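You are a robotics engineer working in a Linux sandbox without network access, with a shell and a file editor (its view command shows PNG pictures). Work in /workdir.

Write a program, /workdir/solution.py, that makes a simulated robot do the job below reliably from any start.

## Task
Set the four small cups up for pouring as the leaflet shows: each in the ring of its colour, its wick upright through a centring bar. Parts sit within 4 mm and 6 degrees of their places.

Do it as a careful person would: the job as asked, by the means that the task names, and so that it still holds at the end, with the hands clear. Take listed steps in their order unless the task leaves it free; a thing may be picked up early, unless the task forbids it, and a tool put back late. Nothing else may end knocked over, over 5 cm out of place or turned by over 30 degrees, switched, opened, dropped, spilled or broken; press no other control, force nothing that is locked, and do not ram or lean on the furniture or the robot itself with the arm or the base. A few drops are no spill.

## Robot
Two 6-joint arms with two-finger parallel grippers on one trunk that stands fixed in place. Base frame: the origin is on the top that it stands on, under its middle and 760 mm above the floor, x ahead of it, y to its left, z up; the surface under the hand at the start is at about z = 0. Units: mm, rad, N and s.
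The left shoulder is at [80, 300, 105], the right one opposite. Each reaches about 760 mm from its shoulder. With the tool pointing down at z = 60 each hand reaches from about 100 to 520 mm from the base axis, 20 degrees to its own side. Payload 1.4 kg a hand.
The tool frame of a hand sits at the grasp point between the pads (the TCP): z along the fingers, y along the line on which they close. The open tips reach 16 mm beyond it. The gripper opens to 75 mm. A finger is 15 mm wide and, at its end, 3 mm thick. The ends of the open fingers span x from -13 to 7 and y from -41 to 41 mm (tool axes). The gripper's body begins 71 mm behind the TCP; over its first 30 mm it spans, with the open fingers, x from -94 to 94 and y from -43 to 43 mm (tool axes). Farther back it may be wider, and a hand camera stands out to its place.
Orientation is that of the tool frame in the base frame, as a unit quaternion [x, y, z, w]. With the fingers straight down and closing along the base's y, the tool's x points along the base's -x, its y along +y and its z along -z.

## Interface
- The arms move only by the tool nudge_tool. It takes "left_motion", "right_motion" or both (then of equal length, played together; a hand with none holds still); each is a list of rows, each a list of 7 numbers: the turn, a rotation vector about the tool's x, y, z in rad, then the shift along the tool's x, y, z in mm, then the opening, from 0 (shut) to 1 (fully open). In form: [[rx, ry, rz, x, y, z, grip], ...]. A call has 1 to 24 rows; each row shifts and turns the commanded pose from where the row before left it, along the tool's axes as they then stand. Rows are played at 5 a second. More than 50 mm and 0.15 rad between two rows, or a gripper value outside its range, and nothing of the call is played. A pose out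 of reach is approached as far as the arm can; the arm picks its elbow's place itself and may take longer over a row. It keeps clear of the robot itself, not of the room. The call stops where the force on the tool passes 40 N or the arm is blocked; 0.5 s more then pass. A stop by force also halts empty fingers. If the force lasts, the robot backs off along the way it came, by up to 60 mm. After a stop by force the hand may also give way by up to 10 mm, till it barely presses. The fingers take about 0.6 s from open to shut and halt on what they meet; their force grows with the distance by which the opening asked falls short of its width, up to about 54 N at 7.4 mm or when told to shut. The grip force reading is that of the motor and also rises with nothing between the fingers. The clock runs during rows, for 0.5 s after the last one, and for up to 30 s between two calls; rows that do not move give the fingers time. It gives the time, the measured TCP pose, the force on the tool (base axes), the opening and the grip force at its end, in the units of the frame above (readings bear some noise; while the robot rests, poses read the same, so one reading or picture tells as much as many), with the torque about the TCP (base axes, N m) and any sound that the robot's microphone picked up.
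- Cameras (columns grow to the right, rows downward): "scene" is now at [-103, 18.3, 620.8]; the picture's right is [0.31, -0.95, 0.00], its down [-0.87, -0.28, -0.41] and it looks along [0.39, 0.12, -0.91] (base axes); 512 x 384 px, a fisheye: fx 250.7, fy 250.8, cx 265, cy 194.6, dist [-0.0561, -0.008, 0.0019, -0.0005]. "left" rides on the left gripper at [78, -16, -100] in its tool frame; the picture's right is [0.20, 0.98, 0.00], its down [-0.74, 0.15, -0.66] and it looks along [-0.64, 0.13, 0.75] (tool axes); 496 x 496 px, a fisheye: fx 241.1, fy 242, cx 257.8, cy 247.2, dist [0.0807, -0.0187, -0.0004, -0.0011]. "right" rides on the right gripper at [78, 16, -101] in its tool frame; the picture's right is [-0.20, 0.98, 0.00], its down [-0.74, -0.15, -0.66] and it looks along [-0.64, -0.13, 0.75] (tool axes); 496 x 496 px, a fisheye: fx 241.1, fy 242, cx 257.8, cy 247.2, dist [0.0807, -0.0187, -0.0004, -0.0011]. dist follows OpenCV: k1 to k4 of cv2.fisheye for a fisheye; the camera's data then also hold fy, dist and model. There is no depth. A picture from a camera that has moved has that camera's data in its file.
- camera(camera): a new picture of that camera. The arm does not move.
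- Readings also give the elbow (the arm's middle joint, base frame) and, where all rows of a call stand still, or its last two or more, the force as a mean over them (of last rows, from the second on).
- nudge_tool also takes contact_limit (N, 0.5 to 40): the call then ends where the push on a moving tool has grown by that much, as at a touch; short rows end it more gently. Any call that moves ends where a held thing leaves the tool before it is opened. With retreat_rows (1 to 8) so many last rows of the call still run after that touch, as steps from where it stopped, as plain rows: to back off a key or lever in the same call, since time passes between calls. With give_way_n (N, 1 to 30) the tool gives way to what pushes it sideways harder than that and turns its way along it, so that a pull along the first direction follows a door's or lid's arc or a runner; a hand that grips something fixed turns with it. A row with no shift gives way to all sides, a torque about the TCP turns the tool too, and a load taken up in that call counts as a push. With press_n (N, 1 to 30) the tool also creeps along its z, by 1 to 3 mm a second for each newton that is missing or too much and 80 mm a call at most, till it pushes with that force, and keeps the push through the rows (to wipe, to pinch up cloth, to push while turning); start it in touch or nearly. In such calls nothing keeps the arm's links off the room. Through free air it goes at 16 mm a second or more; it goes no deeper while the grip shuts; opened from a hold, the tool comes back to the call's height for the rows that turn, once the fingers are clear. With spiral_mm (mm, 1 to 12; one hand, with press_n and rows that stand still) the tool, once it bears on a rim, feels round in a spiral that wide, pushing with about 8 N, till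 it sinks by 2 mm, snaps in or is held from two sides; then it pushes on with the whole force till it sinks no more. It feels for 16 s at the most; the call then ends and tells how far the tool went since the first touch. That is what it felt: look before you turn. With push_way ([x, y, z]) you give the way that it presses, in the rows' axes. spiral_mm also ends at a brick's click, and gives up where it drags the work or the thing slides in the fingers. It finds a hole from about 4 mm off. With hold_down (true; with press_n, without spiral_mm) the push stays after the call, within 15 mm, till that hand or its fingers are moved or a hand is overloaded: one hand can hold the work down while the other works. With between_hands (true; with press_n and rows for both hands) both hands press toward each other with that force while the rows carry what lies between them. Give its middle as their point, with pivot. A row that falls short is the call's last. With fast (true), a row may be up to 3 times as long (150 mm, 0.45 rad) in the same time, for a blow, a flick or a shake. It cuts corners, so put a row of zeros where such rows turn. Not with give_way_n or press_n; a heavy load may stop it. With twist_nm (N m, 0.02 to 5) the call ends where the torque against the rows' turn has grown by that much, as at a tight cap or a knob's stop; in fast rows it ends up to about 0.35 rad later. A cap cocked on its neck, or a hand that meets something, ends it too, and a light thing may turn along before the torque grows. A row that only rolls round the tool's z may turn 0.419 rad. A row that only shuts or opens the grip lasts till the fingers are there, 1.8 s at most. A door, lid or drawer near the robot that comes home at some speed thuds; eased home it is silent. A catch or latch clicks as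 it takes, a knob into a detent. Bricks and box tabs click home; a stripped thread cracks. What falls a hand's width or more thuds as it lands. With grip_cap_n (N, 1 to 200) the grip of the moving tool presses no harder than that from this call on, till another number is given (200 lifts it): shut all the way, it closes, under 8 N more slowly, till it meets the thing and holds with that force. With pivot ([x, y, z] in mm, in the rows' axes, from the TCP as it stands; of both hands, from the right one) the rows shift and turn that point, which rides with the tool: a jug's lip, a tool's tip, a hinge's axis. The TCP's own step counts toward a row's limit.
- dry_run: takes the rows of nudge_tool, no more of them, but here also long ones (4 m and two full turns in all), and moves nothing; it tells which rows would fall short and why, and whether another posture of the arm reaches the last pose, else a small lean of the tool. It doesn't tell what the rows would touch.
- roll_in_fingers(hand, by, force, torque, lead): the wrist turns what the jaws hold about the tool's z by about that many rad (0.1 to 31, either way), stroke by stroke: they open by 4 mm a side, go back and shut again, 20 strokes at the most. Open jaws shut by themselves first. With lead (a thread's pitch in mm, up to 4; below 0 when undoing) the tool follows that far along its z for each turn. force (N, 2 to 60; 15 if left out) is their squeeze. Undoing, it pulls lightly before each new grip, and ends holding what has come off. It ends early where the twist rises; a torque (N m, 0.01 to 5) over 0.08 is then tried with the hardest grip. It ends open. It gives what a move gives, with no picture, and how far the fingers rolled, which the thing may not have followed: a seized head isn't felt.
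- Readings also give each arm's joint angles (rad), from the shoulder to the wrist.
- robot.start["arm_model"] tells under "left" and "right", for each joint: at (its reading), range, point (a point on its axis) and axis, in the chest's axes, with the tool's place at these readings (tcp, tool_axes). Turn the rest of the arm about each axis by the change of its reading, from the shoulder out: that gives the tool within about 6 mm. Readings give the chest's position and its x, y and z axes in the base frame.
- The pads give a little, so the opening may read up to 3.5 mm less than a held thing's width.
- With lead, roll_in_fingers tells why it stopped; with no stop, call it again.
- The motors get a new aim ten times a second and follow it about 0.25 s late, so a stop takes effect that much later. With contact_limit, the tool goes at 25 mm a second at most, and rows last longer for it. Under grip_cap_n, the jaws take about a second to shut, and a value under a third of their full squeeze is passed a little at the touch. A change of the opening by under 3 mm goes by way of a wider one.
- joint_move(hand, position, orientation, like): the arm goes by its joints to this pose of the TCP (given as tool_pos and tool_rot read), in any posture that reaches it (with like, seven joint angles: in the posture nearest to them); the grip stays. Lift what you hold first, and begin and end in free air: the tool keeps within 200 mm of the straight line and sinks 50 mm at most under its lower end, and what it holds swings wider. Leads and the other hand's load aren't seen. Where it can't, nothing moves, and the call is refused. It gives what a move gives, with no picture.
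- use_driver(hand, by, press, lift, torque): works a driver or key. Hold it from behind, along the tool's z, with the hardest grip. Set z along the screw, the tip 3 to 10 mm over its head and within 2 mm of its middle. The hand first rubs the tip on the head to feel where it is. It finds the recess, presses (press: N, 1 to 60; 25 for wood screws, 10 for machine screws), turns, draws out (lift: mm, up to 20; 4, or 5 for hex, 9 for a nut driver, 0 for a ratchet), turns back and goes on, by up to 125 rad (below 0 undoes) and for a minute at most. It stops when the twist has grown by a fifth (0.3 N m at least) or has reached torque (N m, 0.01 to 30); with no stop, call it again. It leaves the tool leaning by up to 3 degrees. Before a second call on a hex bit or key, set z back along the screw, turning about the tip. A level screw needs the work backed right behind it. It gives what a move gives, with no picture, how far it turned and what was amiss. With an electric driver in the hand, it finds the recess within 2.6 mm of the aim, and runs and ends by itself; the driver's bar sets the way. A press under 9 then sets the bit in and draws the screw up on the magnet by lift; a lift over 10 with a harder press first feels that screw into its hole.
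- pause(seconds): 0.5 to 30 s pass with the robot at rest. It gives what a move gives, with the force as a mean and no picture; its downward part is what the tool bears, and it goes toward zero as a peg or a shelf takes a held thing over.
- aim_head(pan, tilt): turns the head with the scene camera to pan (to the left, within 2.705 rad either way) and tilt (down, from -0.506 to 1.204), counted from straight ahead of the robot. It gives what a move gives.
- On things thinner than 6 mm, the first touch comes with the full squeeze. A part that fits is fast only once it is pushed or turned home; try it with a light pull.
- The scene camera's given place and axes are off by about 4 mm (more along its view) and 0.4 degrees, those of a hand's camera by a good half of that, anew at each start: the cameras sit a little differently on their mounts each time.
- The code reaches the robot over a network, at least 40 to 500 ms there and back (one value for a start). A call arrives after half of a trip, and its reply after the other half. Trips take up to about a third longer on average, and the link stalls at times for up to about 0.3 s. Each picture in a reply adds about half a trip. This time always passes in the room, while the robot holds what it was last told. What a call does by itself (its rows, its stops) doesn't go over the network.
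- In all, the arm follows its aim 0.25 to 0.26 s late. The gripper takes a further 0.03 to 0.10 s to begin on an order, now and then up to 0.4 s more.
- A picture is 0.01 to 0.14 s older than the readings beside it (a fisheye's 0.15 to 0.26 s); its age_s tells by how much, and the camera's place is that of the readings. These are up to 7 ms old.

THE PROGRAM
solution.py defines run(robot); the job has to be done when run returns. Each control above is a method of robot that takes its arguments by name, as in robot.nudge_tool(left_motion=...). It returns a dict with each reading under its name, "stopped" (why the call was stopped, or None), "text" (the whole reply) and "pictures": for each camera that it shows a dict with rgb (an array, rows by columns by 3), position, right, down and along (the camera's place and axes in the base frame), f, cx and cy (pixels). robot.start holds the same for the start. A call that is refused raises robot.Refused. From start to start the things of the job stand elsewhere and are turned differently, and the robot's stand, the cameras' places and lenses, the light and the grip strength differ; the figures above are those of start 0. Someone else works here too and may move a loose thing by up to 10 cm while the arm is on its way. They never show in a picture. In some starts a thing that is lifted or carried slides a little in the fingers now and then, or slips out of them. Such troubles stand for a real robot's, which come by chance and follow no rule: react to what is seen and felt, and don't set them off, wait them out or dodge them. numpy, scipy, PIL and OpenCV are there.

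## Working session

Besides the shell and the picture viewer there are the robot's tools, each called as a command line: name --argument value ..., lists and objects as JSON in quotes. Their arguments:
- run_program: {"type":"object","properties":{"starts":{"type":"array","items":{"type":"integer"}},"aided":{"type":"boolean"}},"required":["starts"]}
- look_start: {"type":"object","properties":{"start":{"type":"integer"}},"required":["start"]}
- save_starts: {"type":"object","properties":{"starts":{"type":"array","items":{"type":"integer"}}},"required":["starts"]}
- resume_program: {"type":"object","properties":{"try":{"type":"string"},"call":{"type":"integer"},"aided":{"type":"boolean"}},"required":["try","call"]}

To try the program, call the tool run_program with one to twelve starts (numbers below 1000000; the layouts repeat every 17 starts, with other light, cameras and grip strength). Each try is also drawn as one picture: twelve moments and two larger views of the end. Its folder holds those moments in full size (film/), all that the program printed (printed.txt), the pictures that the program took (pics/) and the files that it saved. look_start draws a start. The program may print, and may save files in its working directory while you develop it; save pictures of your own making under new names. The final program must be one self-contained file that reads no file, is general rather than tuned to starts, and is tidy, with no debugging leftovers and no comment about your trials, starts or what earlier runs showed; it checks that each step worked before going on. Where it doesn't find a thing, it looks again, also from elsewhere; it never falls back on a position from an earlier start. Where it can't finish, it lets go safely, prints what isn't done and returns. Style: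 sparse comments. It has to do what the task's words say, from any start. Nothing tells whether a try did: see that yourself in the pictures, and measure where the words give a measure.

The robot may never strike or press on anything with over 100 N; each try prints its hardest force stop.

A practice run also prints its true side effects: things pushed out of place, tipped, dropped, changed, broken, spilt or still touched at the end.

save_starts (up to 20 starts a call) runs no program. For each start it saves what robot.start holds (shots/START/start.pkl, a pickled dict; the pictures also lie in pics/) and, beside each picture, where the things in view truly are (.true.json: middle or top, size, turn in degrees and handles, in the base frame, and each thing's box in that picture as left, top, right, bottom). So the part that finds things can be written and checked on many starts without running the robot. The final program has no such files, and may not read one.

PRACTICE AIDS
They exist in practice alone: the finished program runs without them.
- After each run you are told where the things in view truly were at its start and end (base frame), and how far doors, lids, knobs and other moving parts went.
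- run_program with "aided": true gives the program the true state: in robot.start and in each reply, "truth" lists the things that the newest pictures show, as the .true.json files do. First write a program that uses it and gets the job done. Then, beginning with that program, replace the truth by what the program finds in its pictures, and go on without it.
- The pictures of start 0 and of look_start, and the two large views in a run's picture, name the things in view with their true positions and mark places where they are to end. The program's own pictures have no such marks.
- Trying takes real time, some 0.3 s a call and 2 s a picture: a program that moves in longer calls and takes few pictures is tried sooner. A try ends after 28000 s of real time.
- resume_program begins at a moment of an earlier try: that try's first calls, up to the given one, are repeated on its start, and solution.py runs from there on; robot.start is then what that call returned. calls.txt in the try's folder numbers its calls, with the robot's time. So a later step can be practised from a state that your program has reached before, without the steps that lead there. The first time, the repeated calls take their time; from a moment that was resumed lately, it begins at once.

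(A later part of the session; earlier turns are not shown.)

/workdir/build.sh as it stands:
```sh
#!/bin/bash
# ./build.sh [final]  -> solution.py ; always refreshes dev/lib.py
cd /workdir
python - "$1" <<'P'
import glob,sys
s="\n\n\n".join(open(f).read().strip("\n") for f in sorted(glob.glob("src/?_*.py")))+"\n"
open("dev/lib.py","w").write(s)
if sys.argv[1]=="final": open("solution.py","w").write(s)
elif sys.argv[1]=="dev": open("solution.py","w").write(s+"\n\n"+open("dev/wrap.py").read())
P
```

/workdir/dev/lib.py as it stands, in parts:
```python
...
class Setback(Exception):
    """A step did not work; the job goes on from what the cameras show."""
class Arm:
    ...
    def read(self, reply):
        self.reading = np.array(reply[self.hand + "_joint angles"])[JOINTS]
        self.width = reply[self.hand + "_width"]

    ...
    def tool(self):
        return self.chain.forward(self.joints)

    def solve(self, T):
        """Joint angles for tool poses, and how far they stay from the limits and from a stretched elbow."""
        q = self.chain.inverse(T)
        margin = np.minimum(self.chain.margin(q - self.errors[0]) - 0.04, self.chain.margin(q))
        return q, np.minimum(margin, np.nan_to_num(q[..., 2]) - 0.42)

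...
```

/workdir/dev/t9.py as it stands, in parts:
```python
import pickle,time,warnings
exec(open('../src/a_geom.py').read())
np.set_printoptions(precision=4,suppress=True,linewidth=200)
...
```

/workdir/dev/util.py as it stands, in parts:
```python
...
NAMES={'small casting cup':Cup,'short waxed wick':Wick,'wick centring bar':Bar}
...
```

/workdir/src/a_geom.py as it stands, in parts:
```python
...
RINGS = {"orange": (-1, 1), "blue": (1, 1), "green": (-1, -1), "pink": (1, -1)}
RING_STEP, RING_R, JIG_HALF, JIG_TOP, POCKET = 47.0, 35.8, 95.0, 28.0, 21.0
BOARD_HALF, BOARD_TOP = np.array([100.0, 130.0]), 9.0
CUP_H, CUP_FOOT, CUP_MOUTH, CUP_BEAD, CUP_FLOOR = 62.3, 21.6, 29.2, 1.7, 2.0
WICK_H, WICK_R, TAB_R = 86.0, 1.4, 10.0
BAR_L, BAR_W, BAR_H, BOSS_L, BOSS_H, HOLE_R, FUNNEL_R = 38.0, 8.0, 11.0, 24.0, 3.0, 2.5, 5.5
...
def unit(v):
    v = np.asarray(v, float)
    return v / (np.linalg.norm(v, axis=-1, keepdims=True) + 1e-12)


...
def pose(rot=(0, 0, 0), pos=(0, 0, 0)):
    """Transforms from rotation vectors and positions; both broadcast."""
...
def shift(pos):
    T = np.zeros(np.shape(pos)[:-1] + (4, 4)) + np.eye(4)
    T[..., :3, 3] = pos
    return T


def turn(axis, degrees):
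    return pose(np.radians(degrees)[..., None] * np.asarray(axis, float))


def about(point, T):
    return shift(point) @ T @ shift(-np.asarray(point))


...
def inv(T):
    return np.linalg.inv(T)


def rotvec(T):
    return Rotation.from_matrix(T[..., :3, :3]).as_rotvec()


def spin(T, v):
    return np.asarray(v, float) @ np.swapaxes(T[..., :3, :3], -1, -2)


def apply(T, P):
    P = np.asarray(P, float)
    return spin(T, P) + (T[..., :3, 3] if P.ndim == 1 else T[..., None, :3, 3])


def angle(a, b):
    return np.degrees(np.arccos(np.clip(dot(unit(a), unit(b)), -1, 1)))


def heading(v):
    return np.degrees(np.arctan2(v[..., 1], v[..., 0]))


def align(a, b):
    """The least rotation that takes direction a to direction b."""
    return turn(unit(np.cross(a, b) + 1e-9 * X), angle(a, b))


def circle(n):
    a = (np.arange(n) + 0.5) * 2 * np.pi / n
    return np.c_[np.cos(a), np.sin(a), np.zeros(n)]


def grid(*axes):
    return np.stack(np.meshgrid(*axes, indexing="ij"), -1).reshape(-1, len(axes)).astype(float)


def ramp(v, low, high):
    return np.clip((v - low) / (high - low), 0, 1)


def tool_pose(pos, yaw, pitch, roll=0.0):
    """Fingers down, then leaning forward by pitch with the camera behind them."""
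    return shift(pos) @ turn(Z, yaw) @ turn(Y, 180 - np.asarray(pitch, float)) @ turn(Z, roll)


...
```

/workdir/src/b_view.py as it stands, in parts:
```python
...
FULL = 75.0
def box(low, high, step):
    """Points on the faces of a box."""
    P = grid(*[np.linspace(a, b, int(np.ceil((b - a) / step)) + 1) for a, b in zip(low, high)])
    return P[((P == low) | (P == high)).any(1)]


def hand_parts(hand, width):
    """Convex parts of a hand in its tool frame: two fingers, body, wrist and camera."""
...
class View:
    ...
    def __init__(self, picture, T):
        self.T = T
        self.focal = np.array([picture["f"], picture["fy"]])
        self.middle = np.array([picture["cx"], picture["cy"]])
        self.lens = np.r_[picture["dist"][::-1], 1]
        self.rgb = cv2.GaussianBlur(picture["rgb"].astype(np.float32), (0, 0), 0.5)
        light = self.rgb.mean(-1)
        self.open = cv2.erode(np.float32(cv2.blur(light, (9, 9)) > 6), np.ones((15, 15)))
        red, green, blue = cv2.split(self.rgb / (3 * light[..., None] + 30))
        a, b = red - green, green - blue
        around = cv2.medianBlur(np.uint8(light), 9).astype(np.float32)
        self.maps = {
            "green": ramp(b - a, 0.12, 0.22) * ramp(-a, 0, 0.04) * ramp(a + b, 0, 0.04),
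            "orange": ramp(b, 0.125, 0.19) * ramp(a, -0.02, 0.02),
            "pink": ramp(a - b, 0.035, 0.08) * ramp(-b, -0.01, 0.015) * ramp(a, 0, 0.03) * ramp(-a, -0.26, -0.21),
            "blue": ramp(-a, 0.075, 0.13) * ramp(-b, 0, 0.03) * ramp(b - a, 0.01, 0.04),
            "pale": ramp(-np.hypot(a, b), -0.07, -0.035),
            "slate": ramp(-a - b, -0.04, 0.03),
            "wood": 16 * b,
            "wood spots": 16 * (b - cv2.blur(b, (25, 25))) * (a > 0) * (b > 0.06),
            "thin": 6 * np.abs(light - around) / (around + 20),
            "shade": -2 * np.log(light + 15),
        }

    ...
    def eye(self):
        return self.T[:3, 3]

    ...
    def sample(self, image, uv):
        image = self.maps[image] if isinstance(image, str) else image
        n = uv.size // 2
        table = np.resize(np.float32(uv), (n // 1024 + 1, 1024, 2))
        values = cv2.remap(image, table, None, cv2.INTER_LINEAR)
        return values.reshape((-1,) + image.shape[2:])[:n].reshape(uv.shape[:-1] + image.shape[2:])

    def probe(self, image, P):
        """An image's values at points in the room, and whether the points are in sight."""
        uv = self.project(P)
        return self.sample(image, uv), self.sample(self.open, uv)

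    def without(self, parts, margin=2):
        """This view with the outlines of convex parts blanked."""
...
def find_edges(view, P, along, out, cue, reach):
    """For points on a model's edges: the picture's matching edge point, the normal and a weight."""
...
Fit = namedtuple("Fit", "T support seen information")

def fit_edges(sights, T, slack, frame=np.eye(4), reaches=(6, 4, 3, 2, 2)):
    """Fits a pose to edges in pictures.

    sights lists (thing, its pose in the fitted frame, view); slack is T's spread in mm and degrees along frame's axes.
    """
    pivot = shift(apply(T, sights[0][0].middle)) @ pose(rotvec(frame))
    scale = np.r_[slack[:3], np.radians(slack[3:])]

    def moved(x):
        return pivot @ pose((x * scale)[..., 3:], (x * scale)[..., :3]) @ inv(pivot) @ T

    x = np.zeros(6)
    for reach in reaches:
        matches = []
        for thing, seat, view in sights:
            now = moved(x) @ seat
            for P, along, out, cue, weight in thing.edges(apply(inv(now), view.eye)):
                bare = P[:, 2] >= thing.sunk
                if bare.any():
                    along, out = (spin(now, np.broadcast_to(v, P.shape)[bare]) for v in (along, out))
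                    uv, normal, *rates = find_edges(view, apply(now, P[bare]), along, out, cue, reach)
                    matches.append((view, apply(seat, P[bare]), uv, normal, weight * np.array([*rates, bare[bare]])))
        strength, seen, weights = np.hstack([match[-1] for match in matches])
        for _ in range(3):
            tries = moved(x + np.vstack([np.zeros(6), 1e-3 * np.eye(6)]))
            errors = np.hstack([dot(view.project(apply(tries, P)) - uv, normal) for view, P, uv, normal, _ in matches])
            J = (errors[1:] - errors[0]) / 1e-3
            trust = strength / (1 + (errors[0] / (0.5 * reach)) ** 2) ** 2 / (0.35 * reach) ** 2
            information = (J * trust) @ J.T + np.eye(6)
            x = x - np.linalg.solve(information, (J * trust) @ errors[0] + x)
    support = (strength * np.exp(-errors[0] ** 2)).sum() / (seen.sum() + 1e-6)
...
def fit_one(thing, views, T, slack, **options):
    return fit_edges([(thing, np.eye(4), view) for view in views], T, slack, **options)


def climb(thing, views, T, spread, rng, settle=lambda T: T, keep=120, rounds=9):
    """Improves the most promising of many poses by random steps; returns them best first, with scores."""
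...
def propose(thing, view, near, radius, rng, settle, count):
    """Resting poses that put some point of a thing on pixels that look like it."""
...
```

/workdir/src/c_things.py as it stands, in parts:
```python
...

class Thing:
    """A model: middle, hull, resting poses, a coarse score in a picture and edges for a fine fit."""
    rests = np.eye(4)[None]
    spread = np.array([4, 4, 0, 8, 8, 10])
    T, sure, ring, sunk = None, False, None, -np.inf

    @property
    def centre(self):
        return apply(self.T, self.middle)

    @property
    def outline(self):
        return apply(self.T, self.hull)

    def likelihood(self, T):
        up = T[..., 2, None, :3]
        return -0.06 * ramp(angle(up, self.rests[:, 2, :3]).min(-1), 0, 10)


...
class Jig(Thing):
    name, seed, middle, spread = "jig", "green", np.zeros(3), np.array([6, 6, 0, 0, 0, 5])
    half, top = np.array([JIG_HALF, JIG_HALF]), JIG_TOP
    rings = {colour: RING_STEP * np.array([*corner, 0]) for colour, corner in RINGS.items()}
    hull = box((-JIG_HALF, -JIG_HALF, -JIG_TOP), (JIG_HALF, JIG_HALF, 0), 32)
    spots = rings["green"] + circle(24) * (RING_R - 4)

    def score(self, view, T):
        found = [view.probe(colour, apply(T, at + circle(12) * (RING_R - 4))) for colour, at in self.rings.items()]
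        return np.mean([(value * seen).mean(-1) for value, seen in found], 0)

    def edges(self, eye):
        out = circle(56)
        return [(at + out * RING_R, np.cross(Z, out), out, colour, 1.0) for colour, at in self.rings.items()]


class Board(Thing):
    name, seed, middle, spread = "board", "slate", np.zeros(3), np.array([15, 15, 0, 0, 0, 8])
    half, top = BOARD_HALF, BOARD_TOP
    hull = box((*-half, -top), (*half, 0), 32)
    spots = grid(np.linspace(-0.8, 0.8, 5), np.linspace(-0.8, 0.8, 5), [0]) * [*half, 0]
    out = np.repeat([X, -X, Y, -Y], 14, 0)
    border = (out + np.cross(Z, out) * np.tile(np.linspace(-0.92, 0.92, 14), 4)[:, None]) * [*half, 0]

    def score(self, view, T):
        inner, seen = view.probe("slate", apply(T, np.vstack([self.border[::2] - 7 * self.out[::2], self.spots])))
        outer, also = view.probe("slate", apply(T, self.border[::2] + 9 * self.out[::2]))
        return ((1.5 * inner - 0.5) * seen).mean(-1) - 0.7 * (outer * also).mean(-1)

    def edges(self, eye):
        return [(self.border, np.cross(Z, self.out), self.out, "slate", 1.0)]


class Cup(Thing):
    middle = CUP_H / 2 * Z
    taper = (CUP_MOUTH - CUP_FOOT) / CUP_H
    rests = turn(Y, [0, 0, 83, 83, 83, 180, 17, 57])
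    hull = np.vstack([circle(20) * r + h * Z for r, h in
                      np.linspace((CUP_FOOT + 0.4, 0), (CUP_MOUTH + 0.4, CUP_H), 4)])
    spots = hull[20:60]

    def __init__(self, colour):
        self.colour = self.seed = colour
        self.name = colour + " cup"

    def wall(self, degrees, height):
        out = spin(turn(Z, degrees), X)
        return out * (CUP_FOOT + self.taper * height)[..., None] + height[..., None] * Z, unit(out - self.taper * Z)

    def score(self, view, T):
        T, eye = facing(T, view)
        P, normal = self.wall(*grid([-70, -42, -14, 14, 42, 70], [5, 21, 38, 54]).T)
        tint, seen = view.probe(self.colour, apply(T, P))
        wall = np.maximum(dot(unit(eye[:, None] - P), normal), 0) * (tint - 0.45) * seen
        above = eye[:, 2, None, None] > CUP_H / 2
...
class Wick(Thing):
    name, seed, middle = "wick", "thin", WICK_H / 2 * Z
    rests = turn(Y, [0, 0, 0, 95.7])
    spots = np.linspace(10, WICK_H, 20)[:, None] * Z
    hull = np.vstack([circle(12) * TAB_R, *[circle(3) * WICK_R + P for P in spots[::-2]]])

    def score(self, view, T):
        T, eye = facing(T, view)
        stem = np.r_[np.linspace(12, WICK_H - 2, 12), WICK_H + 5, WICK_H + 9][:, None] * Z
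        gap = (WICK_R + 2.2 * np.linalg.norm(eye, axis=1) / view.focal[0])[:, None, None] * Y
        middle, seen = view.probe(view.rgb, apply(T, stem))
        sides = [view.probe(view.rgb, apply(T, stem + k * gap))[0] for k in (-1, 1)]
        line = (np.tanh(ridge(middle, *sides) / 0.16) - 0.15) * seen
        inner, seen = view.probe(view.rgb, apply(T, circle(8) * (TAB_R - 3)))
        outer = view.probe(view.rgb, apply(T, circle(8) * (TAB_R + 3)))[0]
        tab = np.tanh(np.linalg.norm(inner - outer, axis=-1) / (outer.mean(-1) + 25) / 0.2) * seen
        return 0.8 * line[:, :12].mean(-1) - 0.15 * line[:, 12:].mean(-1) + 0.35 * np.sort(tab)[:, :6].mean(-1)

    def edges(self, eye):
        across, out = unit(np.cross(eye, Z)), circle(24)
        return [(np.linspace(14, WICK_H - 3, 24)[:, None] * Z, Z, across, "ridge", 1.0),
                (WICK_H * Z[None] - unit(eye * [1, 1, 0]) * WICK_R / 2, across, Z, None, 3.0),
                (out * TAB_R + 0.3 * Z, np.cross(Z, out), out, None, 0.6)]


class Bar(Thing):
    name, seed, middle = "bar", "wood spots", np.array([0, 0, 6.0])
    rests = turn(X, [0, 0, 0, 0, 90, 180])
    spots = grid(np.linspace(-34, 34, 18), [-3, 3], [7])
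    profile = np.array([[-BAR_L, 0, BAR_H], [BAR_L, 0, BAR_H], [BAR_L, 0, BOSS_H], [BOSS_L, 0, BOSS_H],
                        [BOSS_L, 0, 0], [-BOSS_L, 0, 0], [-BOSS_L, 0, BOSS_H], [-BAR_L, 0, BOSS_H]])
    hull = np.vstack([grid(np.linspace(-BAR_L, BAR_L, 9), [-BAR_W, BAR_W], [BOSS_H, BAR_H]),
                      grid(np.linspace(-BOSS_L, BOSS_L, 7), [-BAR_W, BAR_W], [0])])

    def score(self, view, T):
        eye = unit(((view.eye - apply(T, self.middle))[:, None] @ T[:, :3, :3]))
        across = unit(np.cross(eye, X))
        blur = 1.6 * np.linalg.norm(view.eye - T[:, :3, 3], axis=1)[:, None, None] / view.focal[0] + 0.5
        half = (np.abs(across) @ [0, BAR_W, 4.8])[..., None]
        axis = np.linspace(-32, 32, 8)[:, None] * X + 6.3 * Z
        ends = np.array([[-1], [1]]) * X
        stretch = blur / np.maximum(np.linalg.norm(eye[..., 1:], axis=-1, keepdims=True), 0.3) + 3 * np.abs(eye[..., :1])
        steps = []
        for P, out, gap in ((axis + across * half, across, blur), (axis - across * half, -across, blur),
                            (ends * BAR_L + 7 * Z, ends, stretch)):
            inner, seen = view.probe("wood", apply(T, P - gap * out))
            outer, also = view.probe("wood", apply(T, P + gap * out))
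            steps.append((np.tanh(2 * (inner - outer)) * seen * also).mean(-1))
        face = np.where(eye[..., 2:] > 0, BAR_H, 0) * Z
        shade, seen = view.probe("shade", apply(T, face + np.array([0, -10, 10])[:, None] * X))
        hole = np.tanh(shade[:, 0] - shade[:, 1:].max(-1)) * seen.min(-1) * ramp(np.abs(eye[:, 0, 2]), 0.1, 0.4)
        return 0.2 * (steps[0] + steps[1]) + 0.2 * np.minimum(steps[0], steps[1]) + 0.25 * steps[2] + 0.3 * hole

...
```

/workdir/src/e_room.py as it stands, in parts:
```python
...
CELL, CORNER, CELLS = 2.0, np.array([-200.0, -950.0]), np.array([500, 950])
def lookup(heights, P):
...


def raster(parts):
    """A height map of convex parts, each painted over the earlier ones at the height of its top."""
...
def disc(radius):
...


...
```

```bash
cd /workdir && python - <<'E'
import re
p='src/b_view.py'; s=open(p).read()
s=s.replace('''def fit_edges(sights, T, slack, frame=np.eye(4), reaches=(6, 4, 3, 2, 2)):
    """Fits a pose to edges in pictures.

    sights lists (thing, its pose in the fitted frame, view); slack is T's spread in mm and degrees along frame's axes.
    """
    pivot = shift(apply(T, sights[0][0].middle)) @ pose(rotvec(frame))
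    scale = np.r_[slack[:3], np.radians(slack[3:])]

    def moved(x):
        return pivot @ pose((x * scale)[..., 3:], (x * scale)[..., :3]) @ inv(pivot) @ T
''','''def fit_edges(sights, T, slack, pivot=None, reaches=(6, 4, 3, 2, 2)):
    """Fits a pose to edges in pictures.

    sights lists (thing, its pose in the fitted frame, view); slack is T's spread in mm and in degrees about pivot.
    """
    pivot = apply(T, sights[0][0].middle) if pivot is None else pivot
    scale = np.r_[slack[:3], np.radians(slack[3:])]

    def moved(x):
        return about(pivot, pose((x * scale)[..., 3:], (x * scale)[..., :3])) @ T
''')
s=s.replace('''                bare = P[:, 2] >= thing.sunk
                if bare.any():
                    along, out = (spin(now, np.broadcast_to(v, P.shape)[bare]) for v in (along, out))
                    uv, normal, *rates = find_edges(view, apply(now, P[bare]), along, out, cue, reach)
                    matches.append((view, apply(seat, P[bare]), uv, normal, weight * np.array([*rates, bare[bare]])))
''','''                bare = ~view.buried(apply(now, P))
                if bare.any():
                    along, out = (spin(now, np.broadcast_to(v, P.shape)[bare]) for v in (along, out))
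                    uv, normal, *rates = find_edges(view, apply(now, P[bare]), along, out, cue, reach)
                    matches.append((view, apply(seat, P[bare]), uv, normal, weight * np.array([*rates, bare[bare]])))
        if not matches:
            return Fit(T, 0.0, 0.0, np.zeros((6, 6)))
''')
s=s.replace('''        self.T = T
        self.focal''','''        self.T = T
        self.holes = []
        self.focal''')
s=s.replace('''        return self.sample(image, uv), self.sample(self.open, uv)
''','''        return self.sample(image, uv), self.sample(self.open, uv) * ~self.buried(P)

    def buried(self, P):
        """Whether points lie so deep in a round hole that its rim hides them."""
        hidden = np.zeros(P.shape[:-1], bool)
        for middle, radius in self.holes:
            depth = middle[2] - P[..., 2:]
            crossing = P + (self.eye - P) * depth / (self.eye[2] - P[..., 2:])
            hidden |= ((depth[..., 0] > 0) & (np.linalg.norm((P - middle)[..., :2], axis=-1) < radius + 0.5)
                       & (np.linalg.norm(crossing - middle, axis=-1) > radius - 1.5))
        return hidden
''')
open(p,'w').write(s)

p='src/a_geom.py'; s=open(p).read()
s=s.replace('''RING_STEP, RING_R, JIG_HALF, JIG_TOP, POCKET = 47.0, 35.8, 95.0, 28.0, 21.0''','''RING_STEP, RING_R, JIG_HALF, JIG_TOP, POCKET, POCKET_R = 47.0, 35.8, 95.0, 28.0, 21.0, 24.6''')
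open(p,'w').write(s)

p='src/c_things.py'; s=open(p).read()
s=s.replace('''class Thing:
    """A model: middle, hull, resting poses, a coarse score in a picture and edges for a fine fit."""
    rests = np.eye(4)[None]
    spread = np.array([4, 4, 0, 8, 8, 10])
    T, sure, ring, sunk = None, False, None, -np.inf
''','''def grasps_at(point, pitches, contact, price):
    """Tool poses in a thing's frame that put a point of the tool on a point of the thing, and their prices."""
    return tool_pose(point, 0, pitches) @ shift(-np.asarray(contact, float)), np.full(len(pitches), price)


def joined(*tables):
    return tuple(map(np.concatenate, zip(*tables)))


class Thing:
    """A model: middle, hull, resting poses, a coarse score in a picture and edges for a fine fit.

    A loose thing also has grasps with prices, turns that leave it the same, the opening, force and width of a grip,
    its place in a ring, the height to hover over that, and stays: ways to let go of it, each with how it then lies.
    """
    rests = np.eye(4)[None]
    turns = turn(Z, np.arange(0, 360, 15))
    spread = np.array([4, 4, 0, 8, 8, 10])
    T, sure, ring, tries = None, False, None, 0
''')
s=s.replace('''    def likelihood(self, T):''','''    def squared(self, T):
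        """The pose of a leaning round thing, turned about its own axis until its y is level."""
        return T @ turn(Z, heading(T[2, :2])) if T[2, 2] < 0.995 and len(self.turns) > 2 else T

    def likelihood(self, T):''')
s=s.replace("hull = box((-JIG_HALF, -JIG_HALF, -JIG_TOP), (JIG_HALF, JIG_HALF, 0), 32)","hull = box((-JIG_HALF, -JIG_HALF, -JIG_TOP), (JIG_HALF, JIG_HALF, 0), 64)")
s=s.replace("    half, top = np.array([JIG_HALF, JIG_HALF]), JIG_TOP\n","")
s=s.replace('''    half, top = BOARD_HALF, BOARD_TOP
    hull = box((*-half, -top), (*half, 0), 32)
    spots = grid(np.linspace(-0.8, 0.8, 5), np.linspace(-0.8, 0.8, 5), [0]) * [*half, 0]''','''    hull = box((*-BOARD_HALF, -BOARD_TOP), (*BOARD_HALF, 0), 70)
    spots = grid(np.linspace(-0.8, 0.8, 5), np.linspace(-0.8, 0.8, 5), [0]) * [*BOARD_HALF, 0]''')
s=s.replace("[:, None]) * [*half, 0]","[:, None]) * [*BOARD_HALF, 0]")
s=s.replace('''    spots = hull[20:60]
''','''    spots = hull[20:60]
    grasps, prices = joined(*[grasps_at(height * Z, np.arange(-180, 180, 7.5), [-3, 0, 0], price)
                              for height, price in ((47, 0), (36, 0.4), (22, 1.5))])
    opening, force, widths = FULL, 12, (42, 66)
    place, hover = -POCKET * Z, POCKET + 12
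    stays = [(R, R) for R in (np.eye(4), *turn(Z, np.arange(0, 360, 45)) @ turn(Y, 83))]
    least_score, least_support = 0.25, 0.44
''')
s=s.replace('''*[circle(3) * WICK_R + P for P in spots[::-2]]])
''','''*[circle(3) * WICK_R + P for P in spots[::-2]]])
    grasps, prices = joined(grasps_at(73 * Z, np.arange(-30, 61, 5), [2, 0, 8], 0),
                            grasps_at(80 * Z, np.arange(-60, 61, 7.5), [2, 0, 11], 1),
                            grasps_at(28 * Z, np.r_[-80:-34:5, 35:81:5], [2, 0, 12.8], 1))
    opening, force, widths = 24, 12, (0, 8)
    place, hover = (CUP_FLOOR - POCKET) * Z, CUP_H + 8
    stays = [(np.eye(4), np.eye(4))]
    least_score, least_support = 0.45, 0.45
''')
s=s.replace('''grid(np.linspace(-BOSS_L, BOSS_L, 7), [-BAR_W, BAR_W], [0])])
''','''grid(np.linspace(-BOSS_L, BOSS_L, 7), [-BAR_W, BAR_W], [0])])
    turns = turn(Z, [0, 180])
    grasps, prices = joined(*[grasps_at([5 + 8.5 * np.tan(np.radians(pitch)) + aside, 0, 2], [pitch],
                                        [7 if pitch >= 0 else 5.5, 0, 16 if pitch >= 0 else 18], abs(aside) / 12)
                              for pitch in np.arange(-10, 46, 5) for aside in (0, -14, 12)])
    edgewise = grasps_at([-3, 0, 1], np.arange(0, 41, 8), [7, 0, 16], 0.5)
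    grasps, prices = joined((grasps, prices), *[(shift(6 * Z) @ R @ G, price) for R, (G, price) in zip(
        turn(X, -90) @ turns, [edgewise] * 2)])
    opening, force, widths = 32, 15, (6, 20)
    place, hover = (CUP_H - POCKET - BOSS_H) * Z, WICK_H + CUP_FLOOR + BOSS_H - CUP_H + 9
    stays = [(R @ turn(X, tip), R) for R in turn(Z, np.arange(0, 360, 30)) for tip in (0, 33)]
    least_score, least_support = 0.5, 0.42
''')
open(p,'w').write(s)
E
cat >> src/e_room.py <<'E'


def way_up(T):
    """The direction nearest to straight up in which the fingers slide off what is between them."""
    return unit(Z - T[..., 2, 1, None] * T[..., :3, 1])


class Room:
    """What a hand has to keep clear of."""

    def __init__(self, parts, clutter):
        heights = raster(sorted(parts, key=lambda P: P[:, 2].max()))
        self.near, self.wide, self.far = (cv2.dilate(heights, disc(radius)) for radius in (1, 3, 8))
        self.clutter = clutter

    def intrusion(self, P):
        return (lookup(self.clutter, P) > np.maximum(P[..., 2], 0)).mean(-1)

    def rate(self, arm, tools, opening, hover, slant):
        """Costs of tool poses: infinite out of reach, in collision or with the jaws slanted by more than slant."""
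        flat = tools.reshape(-1, 4, 4)
        costs = np.full(len(flat), np.inf)
        fit = np.flatnonzero((flat[:, 2, 2] < -0.25) & (np.abs(flat[:, 2, 1]) < np.sin(np.radians(slant))))
        if len(fit):
            q, margin = arm.solve(flat[fit])
            margin = np.minimum(margin, arm.solve(shift(hover * way_up(flat[fit])) @ flat[fit])[1])
            fit, q, margin = fit[margin > 0], q[margin > 0], margin[margin > 0]
        parts = hand_parts(arm.hand, opening)
        fingers, hand = np.vstack(parts[:2]), np.vstack(parts[2:])
        for first in range(0, len(fit), 1000):
            some = slice(first, first + 1000)
            T = flat[fit[some]]
            P, Q = apply(T, fingers), apply(T, hand)
            gap = np.minimum((P[..., 2] - lookup(self.near, P)).min(1), (Q[..., 2] - lookup(self.wide, Q)).min(1) - 7)
            P = np.hstack([P, Q])
            beside = lookup(self.far, P)
            cost = (np.minimum(40 * (ramp(beside - P[..., 2], -12, 0) * (beside > BOARD_TOP + 3)).mean(1), 2.5)
                    + 30 * self.intrusion(P) + 2 * ramp(-gap, -1, 2) + 1.5 * ramp(-margin[some], -0.12, 0)
                    + (angle(T[:, :3, 2], -Z) / 45) ** 2 + 3 * np.abs(T[:, 2, 1]) + 0.25 * np.abs(q[some, 5]))
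            costs[fit[some]] = np.where(gap > -2.5, cost, np.inf)
        return costs.reshape(tools.shape[:-2])
E
cat > src/f_world.py <<'E'
# ---------------------------------------------------------------- what is where

class World:
    """The things of the job, where they were last seen, and the search for them in pictures."""

    def __init__(self, bases):
        self.rng = np.random.default_rng(0)
        self.bases = np.array(bases)
        self.jig, self.boards = Jig(), []
        self.cups, self.wicks, self.bars = [Cup(c) for c in RINGS], [Wick() for _ in RINGS], [Bar() for _ in RINGS]
        self.stages = self.cups, self.wicks, self.bars
        self.loose = self.cups + self.wicks + self.bars
        self.clutter = np.zeros(CELLS, np.float32)
        self.held = None

    def known(self, *besides):
        return [thing for thing in (self.jig, *self.boards, *self.loose)
                if thing.T is not None and thing is not self.held and thing not in besides]

    def seated(self, ring):
        return [thing for thing in self.loose if thing.ring == ring]

    def place(self, thing, ring):
        return self.jig.T @ shift(self.jig.rings[ring] + thing.place)

    def move_jig(self, T):
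        for thing in self.known(self.jig, *self.boards):
            if thing.ring or (np.abs(apply(inv(self.jig.T), thing.centre)[:2]) < JIG_HALF).all():
                thing.T = T @ inv(self.jig.T) @ thing.T
        self.jig.T = T

    def settler(self, thing):
        """A function that lowers or lifts poses of a thing until it touches what is below."""
        parts = []
        if thing in self.loose:
            parts = [slab.outline for slab in (*self.boards, self.jig)]
            parts += [apply(self.jig.T, at + circle(16) * (POCKET_R + 2) - POCKET * Z) for at in self.jig.rings.values()]
            for cup in self.cups:
                if cup.ring and cup is not thing:
                    parts += [cup.outline, apply(cup.T, circle(16) * (CUP_MOUTH - 4) + CUP_FLOOR * Z)]
        ground = raster(parts)

        def settle(T):
            P = apply(T, thing.hull)
            return shift((lookup(ground, P) - P[..., 2]).max(-1)[..., None] * Z) @ T
        return settle

    def toward(self, thing, view):
        """A view without what stands between the camera and a thing."""
        far = np.linalg.norm(thing.centre - view.eye) if thing in self.loose else np.inf
        others = [other for other in self.known(thing) if other.sure and other.outline[:, 2].max() > thing.outline[:, 2].min() + 3]
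        around = [other for other in others if np.linalg.norm((other.centre - thing.centre)[:2]) < 20 and far < np.inf]
        view = view.without([other.outline for other in others
                             if other not in around and np.linalg.norm(other.centre - view.eye) < far])
        view.holes = [(apply(self.jig.T, at), POCKET_R + 1) for at in self.jig.rings.values()] * (thing in self.cups)
        if thing in self.wicks:
            view.holes = [(apply(other.T, CUP_H * Z), CUP_MOUTH - 3) for other in around if other in self.cups]
            view.holes += [(apply(other.T, BAR_H * Z), 5) for other in around if other in self.bars]
        if thing in self.cups:
            view = view.without([other.outline for other in around if other in self.bars])
        return view

    def refine(self, thing, views, T):
        """The edge fit of a resting thing, tried again level if it is nearly so."""
        fit = fit_one(thing, views, T, np.array([8, 8, 2.5, 4, 4, 6]))
        ups = thing.rests[:, 2, :3] if isinstance(thing, Bar) else thing.rests[:1, 2, :3]
        up = ups[np.argmin(angle(ups, fit.T[2, :3]))]
        if angle(up, fit.T[2, :3]) < 4.5:
            level = about(apply(fit.T, thing.middle), align(spin(fit.T, up), Z)) @ fit.T
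            settled = self.settler(thing)(level)
            level = settled if abs(settled[2, 3] - level[2, 3]) < 5 else level
            return fit_one(thing, views, level, np.array([6, 6, 1.5, 0.5, 0.5, 5]), reaches=(4, 3, 2, 2))
        return fit

    def candidates(self, thing, view, near, radius):
        """Distinct poses at which a thing may lie, with their scores, best first."""
        settle = self.settler(thing)
        T = propose(thing, view, near, radius, self.rng, settle, 12000)
        if thing in self.loose:
            T = T[np.linalg.norm(T[:, None, :3, 3] - self.bases, axis=-1).min(1) < 580]
        if not len(T):
            return []
        T, scores = climb(thing, [view], T, thing.spread, self.rng, settle)
        centres, found = apply(T, thing.middle), []
        for i in range(len(T)):
            if all(np.linalg.norm(centres[i] - centres[j]) > 12 or abs(T[i, :3, 2] @ T[j, :3, 2]) < 0.9 for j in found):
                found.append(i)
        return [(T[i], scores[i]) for i in found]

    def search(self, thing, view, near, radius):
        """Looks for a loose thing round a point, leaving out those that are accounted for."""
        others = [other for other in self.known(thing) if other.sure]
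        view = view.without([other.outline for other in others if not (thing in self.wicks and other in self.cups)])
        view.holes = [(apply(cup.T, CUP_H * Z), CUP_MOUTH - 3) for cup in self.cups if cup.ring and thing in self.wicks]
        fits = [(self.refine(thing, [view], T), score) for T, score in self.candidates(thing, view, near, radius)[:5]
                if score > thing.least_score]
        fits = [(fit.support + 0.5 * score, fit.T) for fit, score in fits if fit.support > thing.least_support and fit.seen > 0.5]
        if fits:
            thing.T, thing.sure = max(fits, key=lambda fit: fit[0])[1], True
        return bool(fits)

    def track(self, thing, view):
        """Updates a thing that lies about where it was; says whether it does."""
        view = self.toward(thing, view)
        if thing in self.boards:
            fit = fit_one(thing, [view], thing.T, np.array([4, 4, 0.5, 0.2, 0.2, 1]))
            good = fit.support > 0.4 and fit.seen > 0.25
        else:
            fit = self.refine(thing, [view], thing.T)
            good = fit.support > thing.least_support and fit.seen > 0.45
        if good:
            thing.T = fit.T
        return good

    def track_jig(self, view):
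        """Fits the jig with the cups that sit in it, and searches for it if it has been moved."""
        def attempt(T):
            sights = [(self.jig, np.eye(4), self.toward(self.jig, view))]
            sights += [(cup, inv(self.jig.T) @ self.place(cup, cup.ring), self.toward(cup, view)) for cup in self.cups if cup.ring]
            fit = fit_edges(sights, T, np.array([3, 3, 1.5, 0.4, 0.4, 1]))
            return fit.T if fit.support > 0.4 and fit.seen > 0.1 else None

        before = self.jig.T
        T = attempt(before)
        if T is None:
            for guess, _ in self.candidates(self.jig, view, before[:3, 3], 160)[:2]:
                self.move_jig(guess)
                T = attempt(guess) if T is None else T
        self.move_jig(before if T is None else T)
        return T is not None

    def refresh(self, view):
        """Updates the boards and the unplaced things that a view shows from close by."""
        for thing in self.boards + [thing for thing in self.known() if thing.sure and not thing.ring]:
            if np.linalg.norm(thing.centre - view.eye) < 350 and view.probe("pale", thing.outline)[1].mean() > 0.3:
                self.track(thing, view)
E
cat > src/g_plan.py <<'E'
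# ---------------------------------------------------------------- planning

Plan = namedtuple("Plan", "cost arm tool outcome final")
STAY_PRICE = 3.0


class Planner:
    """Chooses arms and grasps that take a thing to its place, if need be by way of stays on the boards."""

    def __init__(self, world, arms, thing, ring):
        self.world, self.arms, self.thing, self.ring = world, arms, thing, ring
        self.stays = None

    def room(self, arm, ring=None):
        besides = self.thing, *[other for other in self.world.seated(ring) if ring and isinstance(self.thing, Bar)]
        return room_for(arm, self.world, besides)

    def rate(self, arm, poses, grasps, releasing, ring=None):
        """Tool poses and their costs by pose, turn and grasp."""
        tools = (poses[:, None] @ self.thing.turns)[:, :, None] @ grasps
        hover = self.thing.hover if ring else 30
        return tools, self.room(arm, ring).rate(arm, tools, self.thing.opening, min(hover, 45), 60 if releasing else 21)

    def finishing(self, arm, grasps):
        if self.ring is None:
            return np.full(len(grasps), np.inf)
        return self.rate(arm, self.world.place(self.thing, self.ring)[None], grasps, True, self.ring)[1].min((0, 1))

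    def work_out_stays(self):
        """Poses to let go at, the resting poses they lead to, the cost from there on, and that of getting there."""
        thing, settle = self.thing, self.world.settler(self.thing)
        taken = self.room(self.arms[0]).far
        spots = np.vstack([apply(board.T, grid([-52, 0, 52], [-81, -27, 27, 81], [0])) for board in self.world.boards])
        spots = [spot for spot in spots if (lookup(taken, spot + grid(*[np.linspace(-36, 36, 7)] * 2, [0])) < BOARD_TOP + 3).all()]
        if not spots:
            raise Setback("no room on the boards")
        poses = shift(spots)[:, None, None] @ np.array(thing.stays) @ shift(-thing.middle)
        releases, outcomes = np.swapaxes(settle(poses.reshape(-1, 2, 4, 4)), 0, 1)
        leave, take = (np.array([self.rate(arm, T, thing.grasps, releasing)[1].min(1) for arm in self.arms])
                       for T, releasing in ((releases, True), (outcomes, False)))
        onward = np.array([self.finishing(arm, thing.grasps) for arm in self.arms])
        for _ in range(3):
            values = STAY_PRICE + (take + thing.prices + onward[:, None]).min((0, 2)) * bool(self.ring) if self.ring else np.zeros(len(releases))
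            onward = np.minimum(onward, (leave + values[:, None]).min(1))
        self.stays = releases, outcomes, values, onward

    def pick(self, like=None):
        """The best grasp of the thing as it lies, with a liking for that of an earlier plan."""
        thing, plans = self.thing, []
        for k, arm in enumerate(self.arms):
            tools, costs = self.rate(arm, thing.squared(thing.T)[None], thing.grasps, False)
            costs = costs + thing.prices + (self.stays[3][k] if self.stays else self.finishing(arm, thing.grasps))
            if like:
                costs += (arm is not like.arm) + np.minimum(np.linalg.norm(tools[..., :3, :3] - like.tool[:3, :3], axis=(-1, -2)) * 2, 1)
            best = np.unravel_index(np.argmin(costs), costs.shape)
            plans.append(Plan(costs[best], arm, tools[best], None, False))
        plan = min(plans, key=lambda plan: plan.cost)
        if plan.cost > STAY_PRICE + 2 and not self.stays:
            self.work_out_stays()
            return self.pick(like)
        if plan.cost == np.inf:
            raise Setback(f"no way to take the {thing.name}")
        return plan

    def put(self, arm, seat, like=None):
        """The best tool pose to let go at, for a thing that sits in the fingers at seat."""
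        options = [(self.world.place(self.thing, self.ring)[None],) * 2 + (np.zeros(1), self.ring)] if self.ring else []
        options += [(*self.stays[:3], None)] if self.stays else []
        plan = Plan(np.inf, arm, None, None, False)
        for releases, outcomes, values, ring in options:
            tools, costs = self.rate(arm, releases, inv(seat)[None], True, ring)
            costs = costs + values[:, None, None]
            if like:
                costs += np.minimum(np.linalg.norm((tools - like.tool)[..., :3, :] * [2, 2, 2, 0.02], axis=(-1, -2)), 1.5)
            best = np.unravel_index(np.argmin(costs), costs.shape)
            if costs[best] < plan.cost:
                plan = Plan(costs[best], arm, tools[best], outcomes[best[0]], bool(ring))
        if plan.cost > STAY_PRICE + 2 and not self.stays:
            self.work_out_stays()
            return self.put(arm, seat, like)
        if plan.cost == np.inf:
            raise Setback(f"no way to put the {self.thing.name} down")
        return plan


def room_for(arm, world, besides=()):
    """The room as one arm finds it: the things, the mast, both arms' bases and the other arm."""
    parts = [thing.outline for thing in world.known(*besides)] + arm.other.outline()
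    parts += [circle(16) * 32 + 600 * Z, circle(16) * 50 + 14 * Z]
    for base in world.bases:
        parts += [base + circle(16) * 38 + [8, 0, 140], base + box((-38, -102, 0), (38, 102, 8), 300)]
    return Room(parts, world.clutter)
E
./build.sh
cat > dev/p1.py <<'E'
from util import *
import json
def truth_of(s):
    T={}
    for c in ['scene','left','right']:
        for t in json.load(open(f'../shots/{s}/pics/000_{c}.true.json'))['things']: T[(t['name'],tuple(t['centre']))]=t
    return list(T.values())
if __name__=='__main__':
  for s in range(17):
    for t in truth_of(s):
        if t['name'] in NAMES and t['tilt']>0: print(s,{k:v for k,v in t.items() if k not in('box','size')})
E
cd dev; python p1.py | head -12
```

```text
0 {'name': 'small casting cup', 'centre': [477.0, 359.0, 35.0], 'yaw': -140.0, 'tilt': 57, 'foot_top_z': [-17.0, 86.0]}
2 {'name': 'small casting cup', 'centre': [474.0, 455.0, 25.0], 'yaw': -85.0, 'tilt': 83, 'foot_top_z': [-20.0, 71.0]}
3 {'name': 'wick centring bar', 'centre': [182.0, -124.0, 12.0], 'yaw': -23.0, 'tilt': 15, 'foot_top_z': [-3.0, 28.0]}
3 {'name': 'small casting cup', 'centre': [491.0, 379.0, 25.0], 'yaw': -26.0, 'tilt': 83, 'foot_top_z': [-10.0, 60.0]}
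3 {'name': 'wick centring bar', 'centre': [450.0, -229.0, 11.0], 'yaw': 61.0, 'tilt': 15, 'foot_top_z': [-3.0, 26.0]}
4 {'name': 'wick centring bar', 'centre': [174.0, -461.0, 13.0], 'yaw': 4.0, 'tilt': 16, 'foot_top_z': [-3.0, 29.0]}
4 {'name': 'small casting cup', 'centre': [459.0, 78.0, 36.0], 'yaw': 29.0, 'tilt': 17, 'foot_top_z': [-5.0, 77.0]}
4 {'name': 'wick centring bar', 'centre': [323.0, -554.0, 8.0], 'yaw': -7.0, 'tilt': 90, 'foot_top_z': [0.0, 16.0]}
4 {'name': 'small casting cup', 'centre': [407.0, 234.0, 26.0], 'yaw': -4.0, 'tilt': 85, 'foot_top_z': [-18.0, 70.0]}
6 {'name': 'small casting cup', 'centre': [146.0, -7.0, 25.0], 'yaw': -82.0, 'tilt': 83, 'foot_top_z': [-9.0, 60.0]}
7 {'name': 'small casting cup', 'centre': [187.0, 207.0, 25.0], 'yaw': 174.0, 'tilt': 83, 'foot_top_z': [-8.0, 59.0]}
7 {'name': 'wick centring bar', 'centre': [177.0, -420.0, 14.0], 'yaw': -148.0, 'tilt': 18, 'foot_top_z': [-3.0, 31.0]}
```

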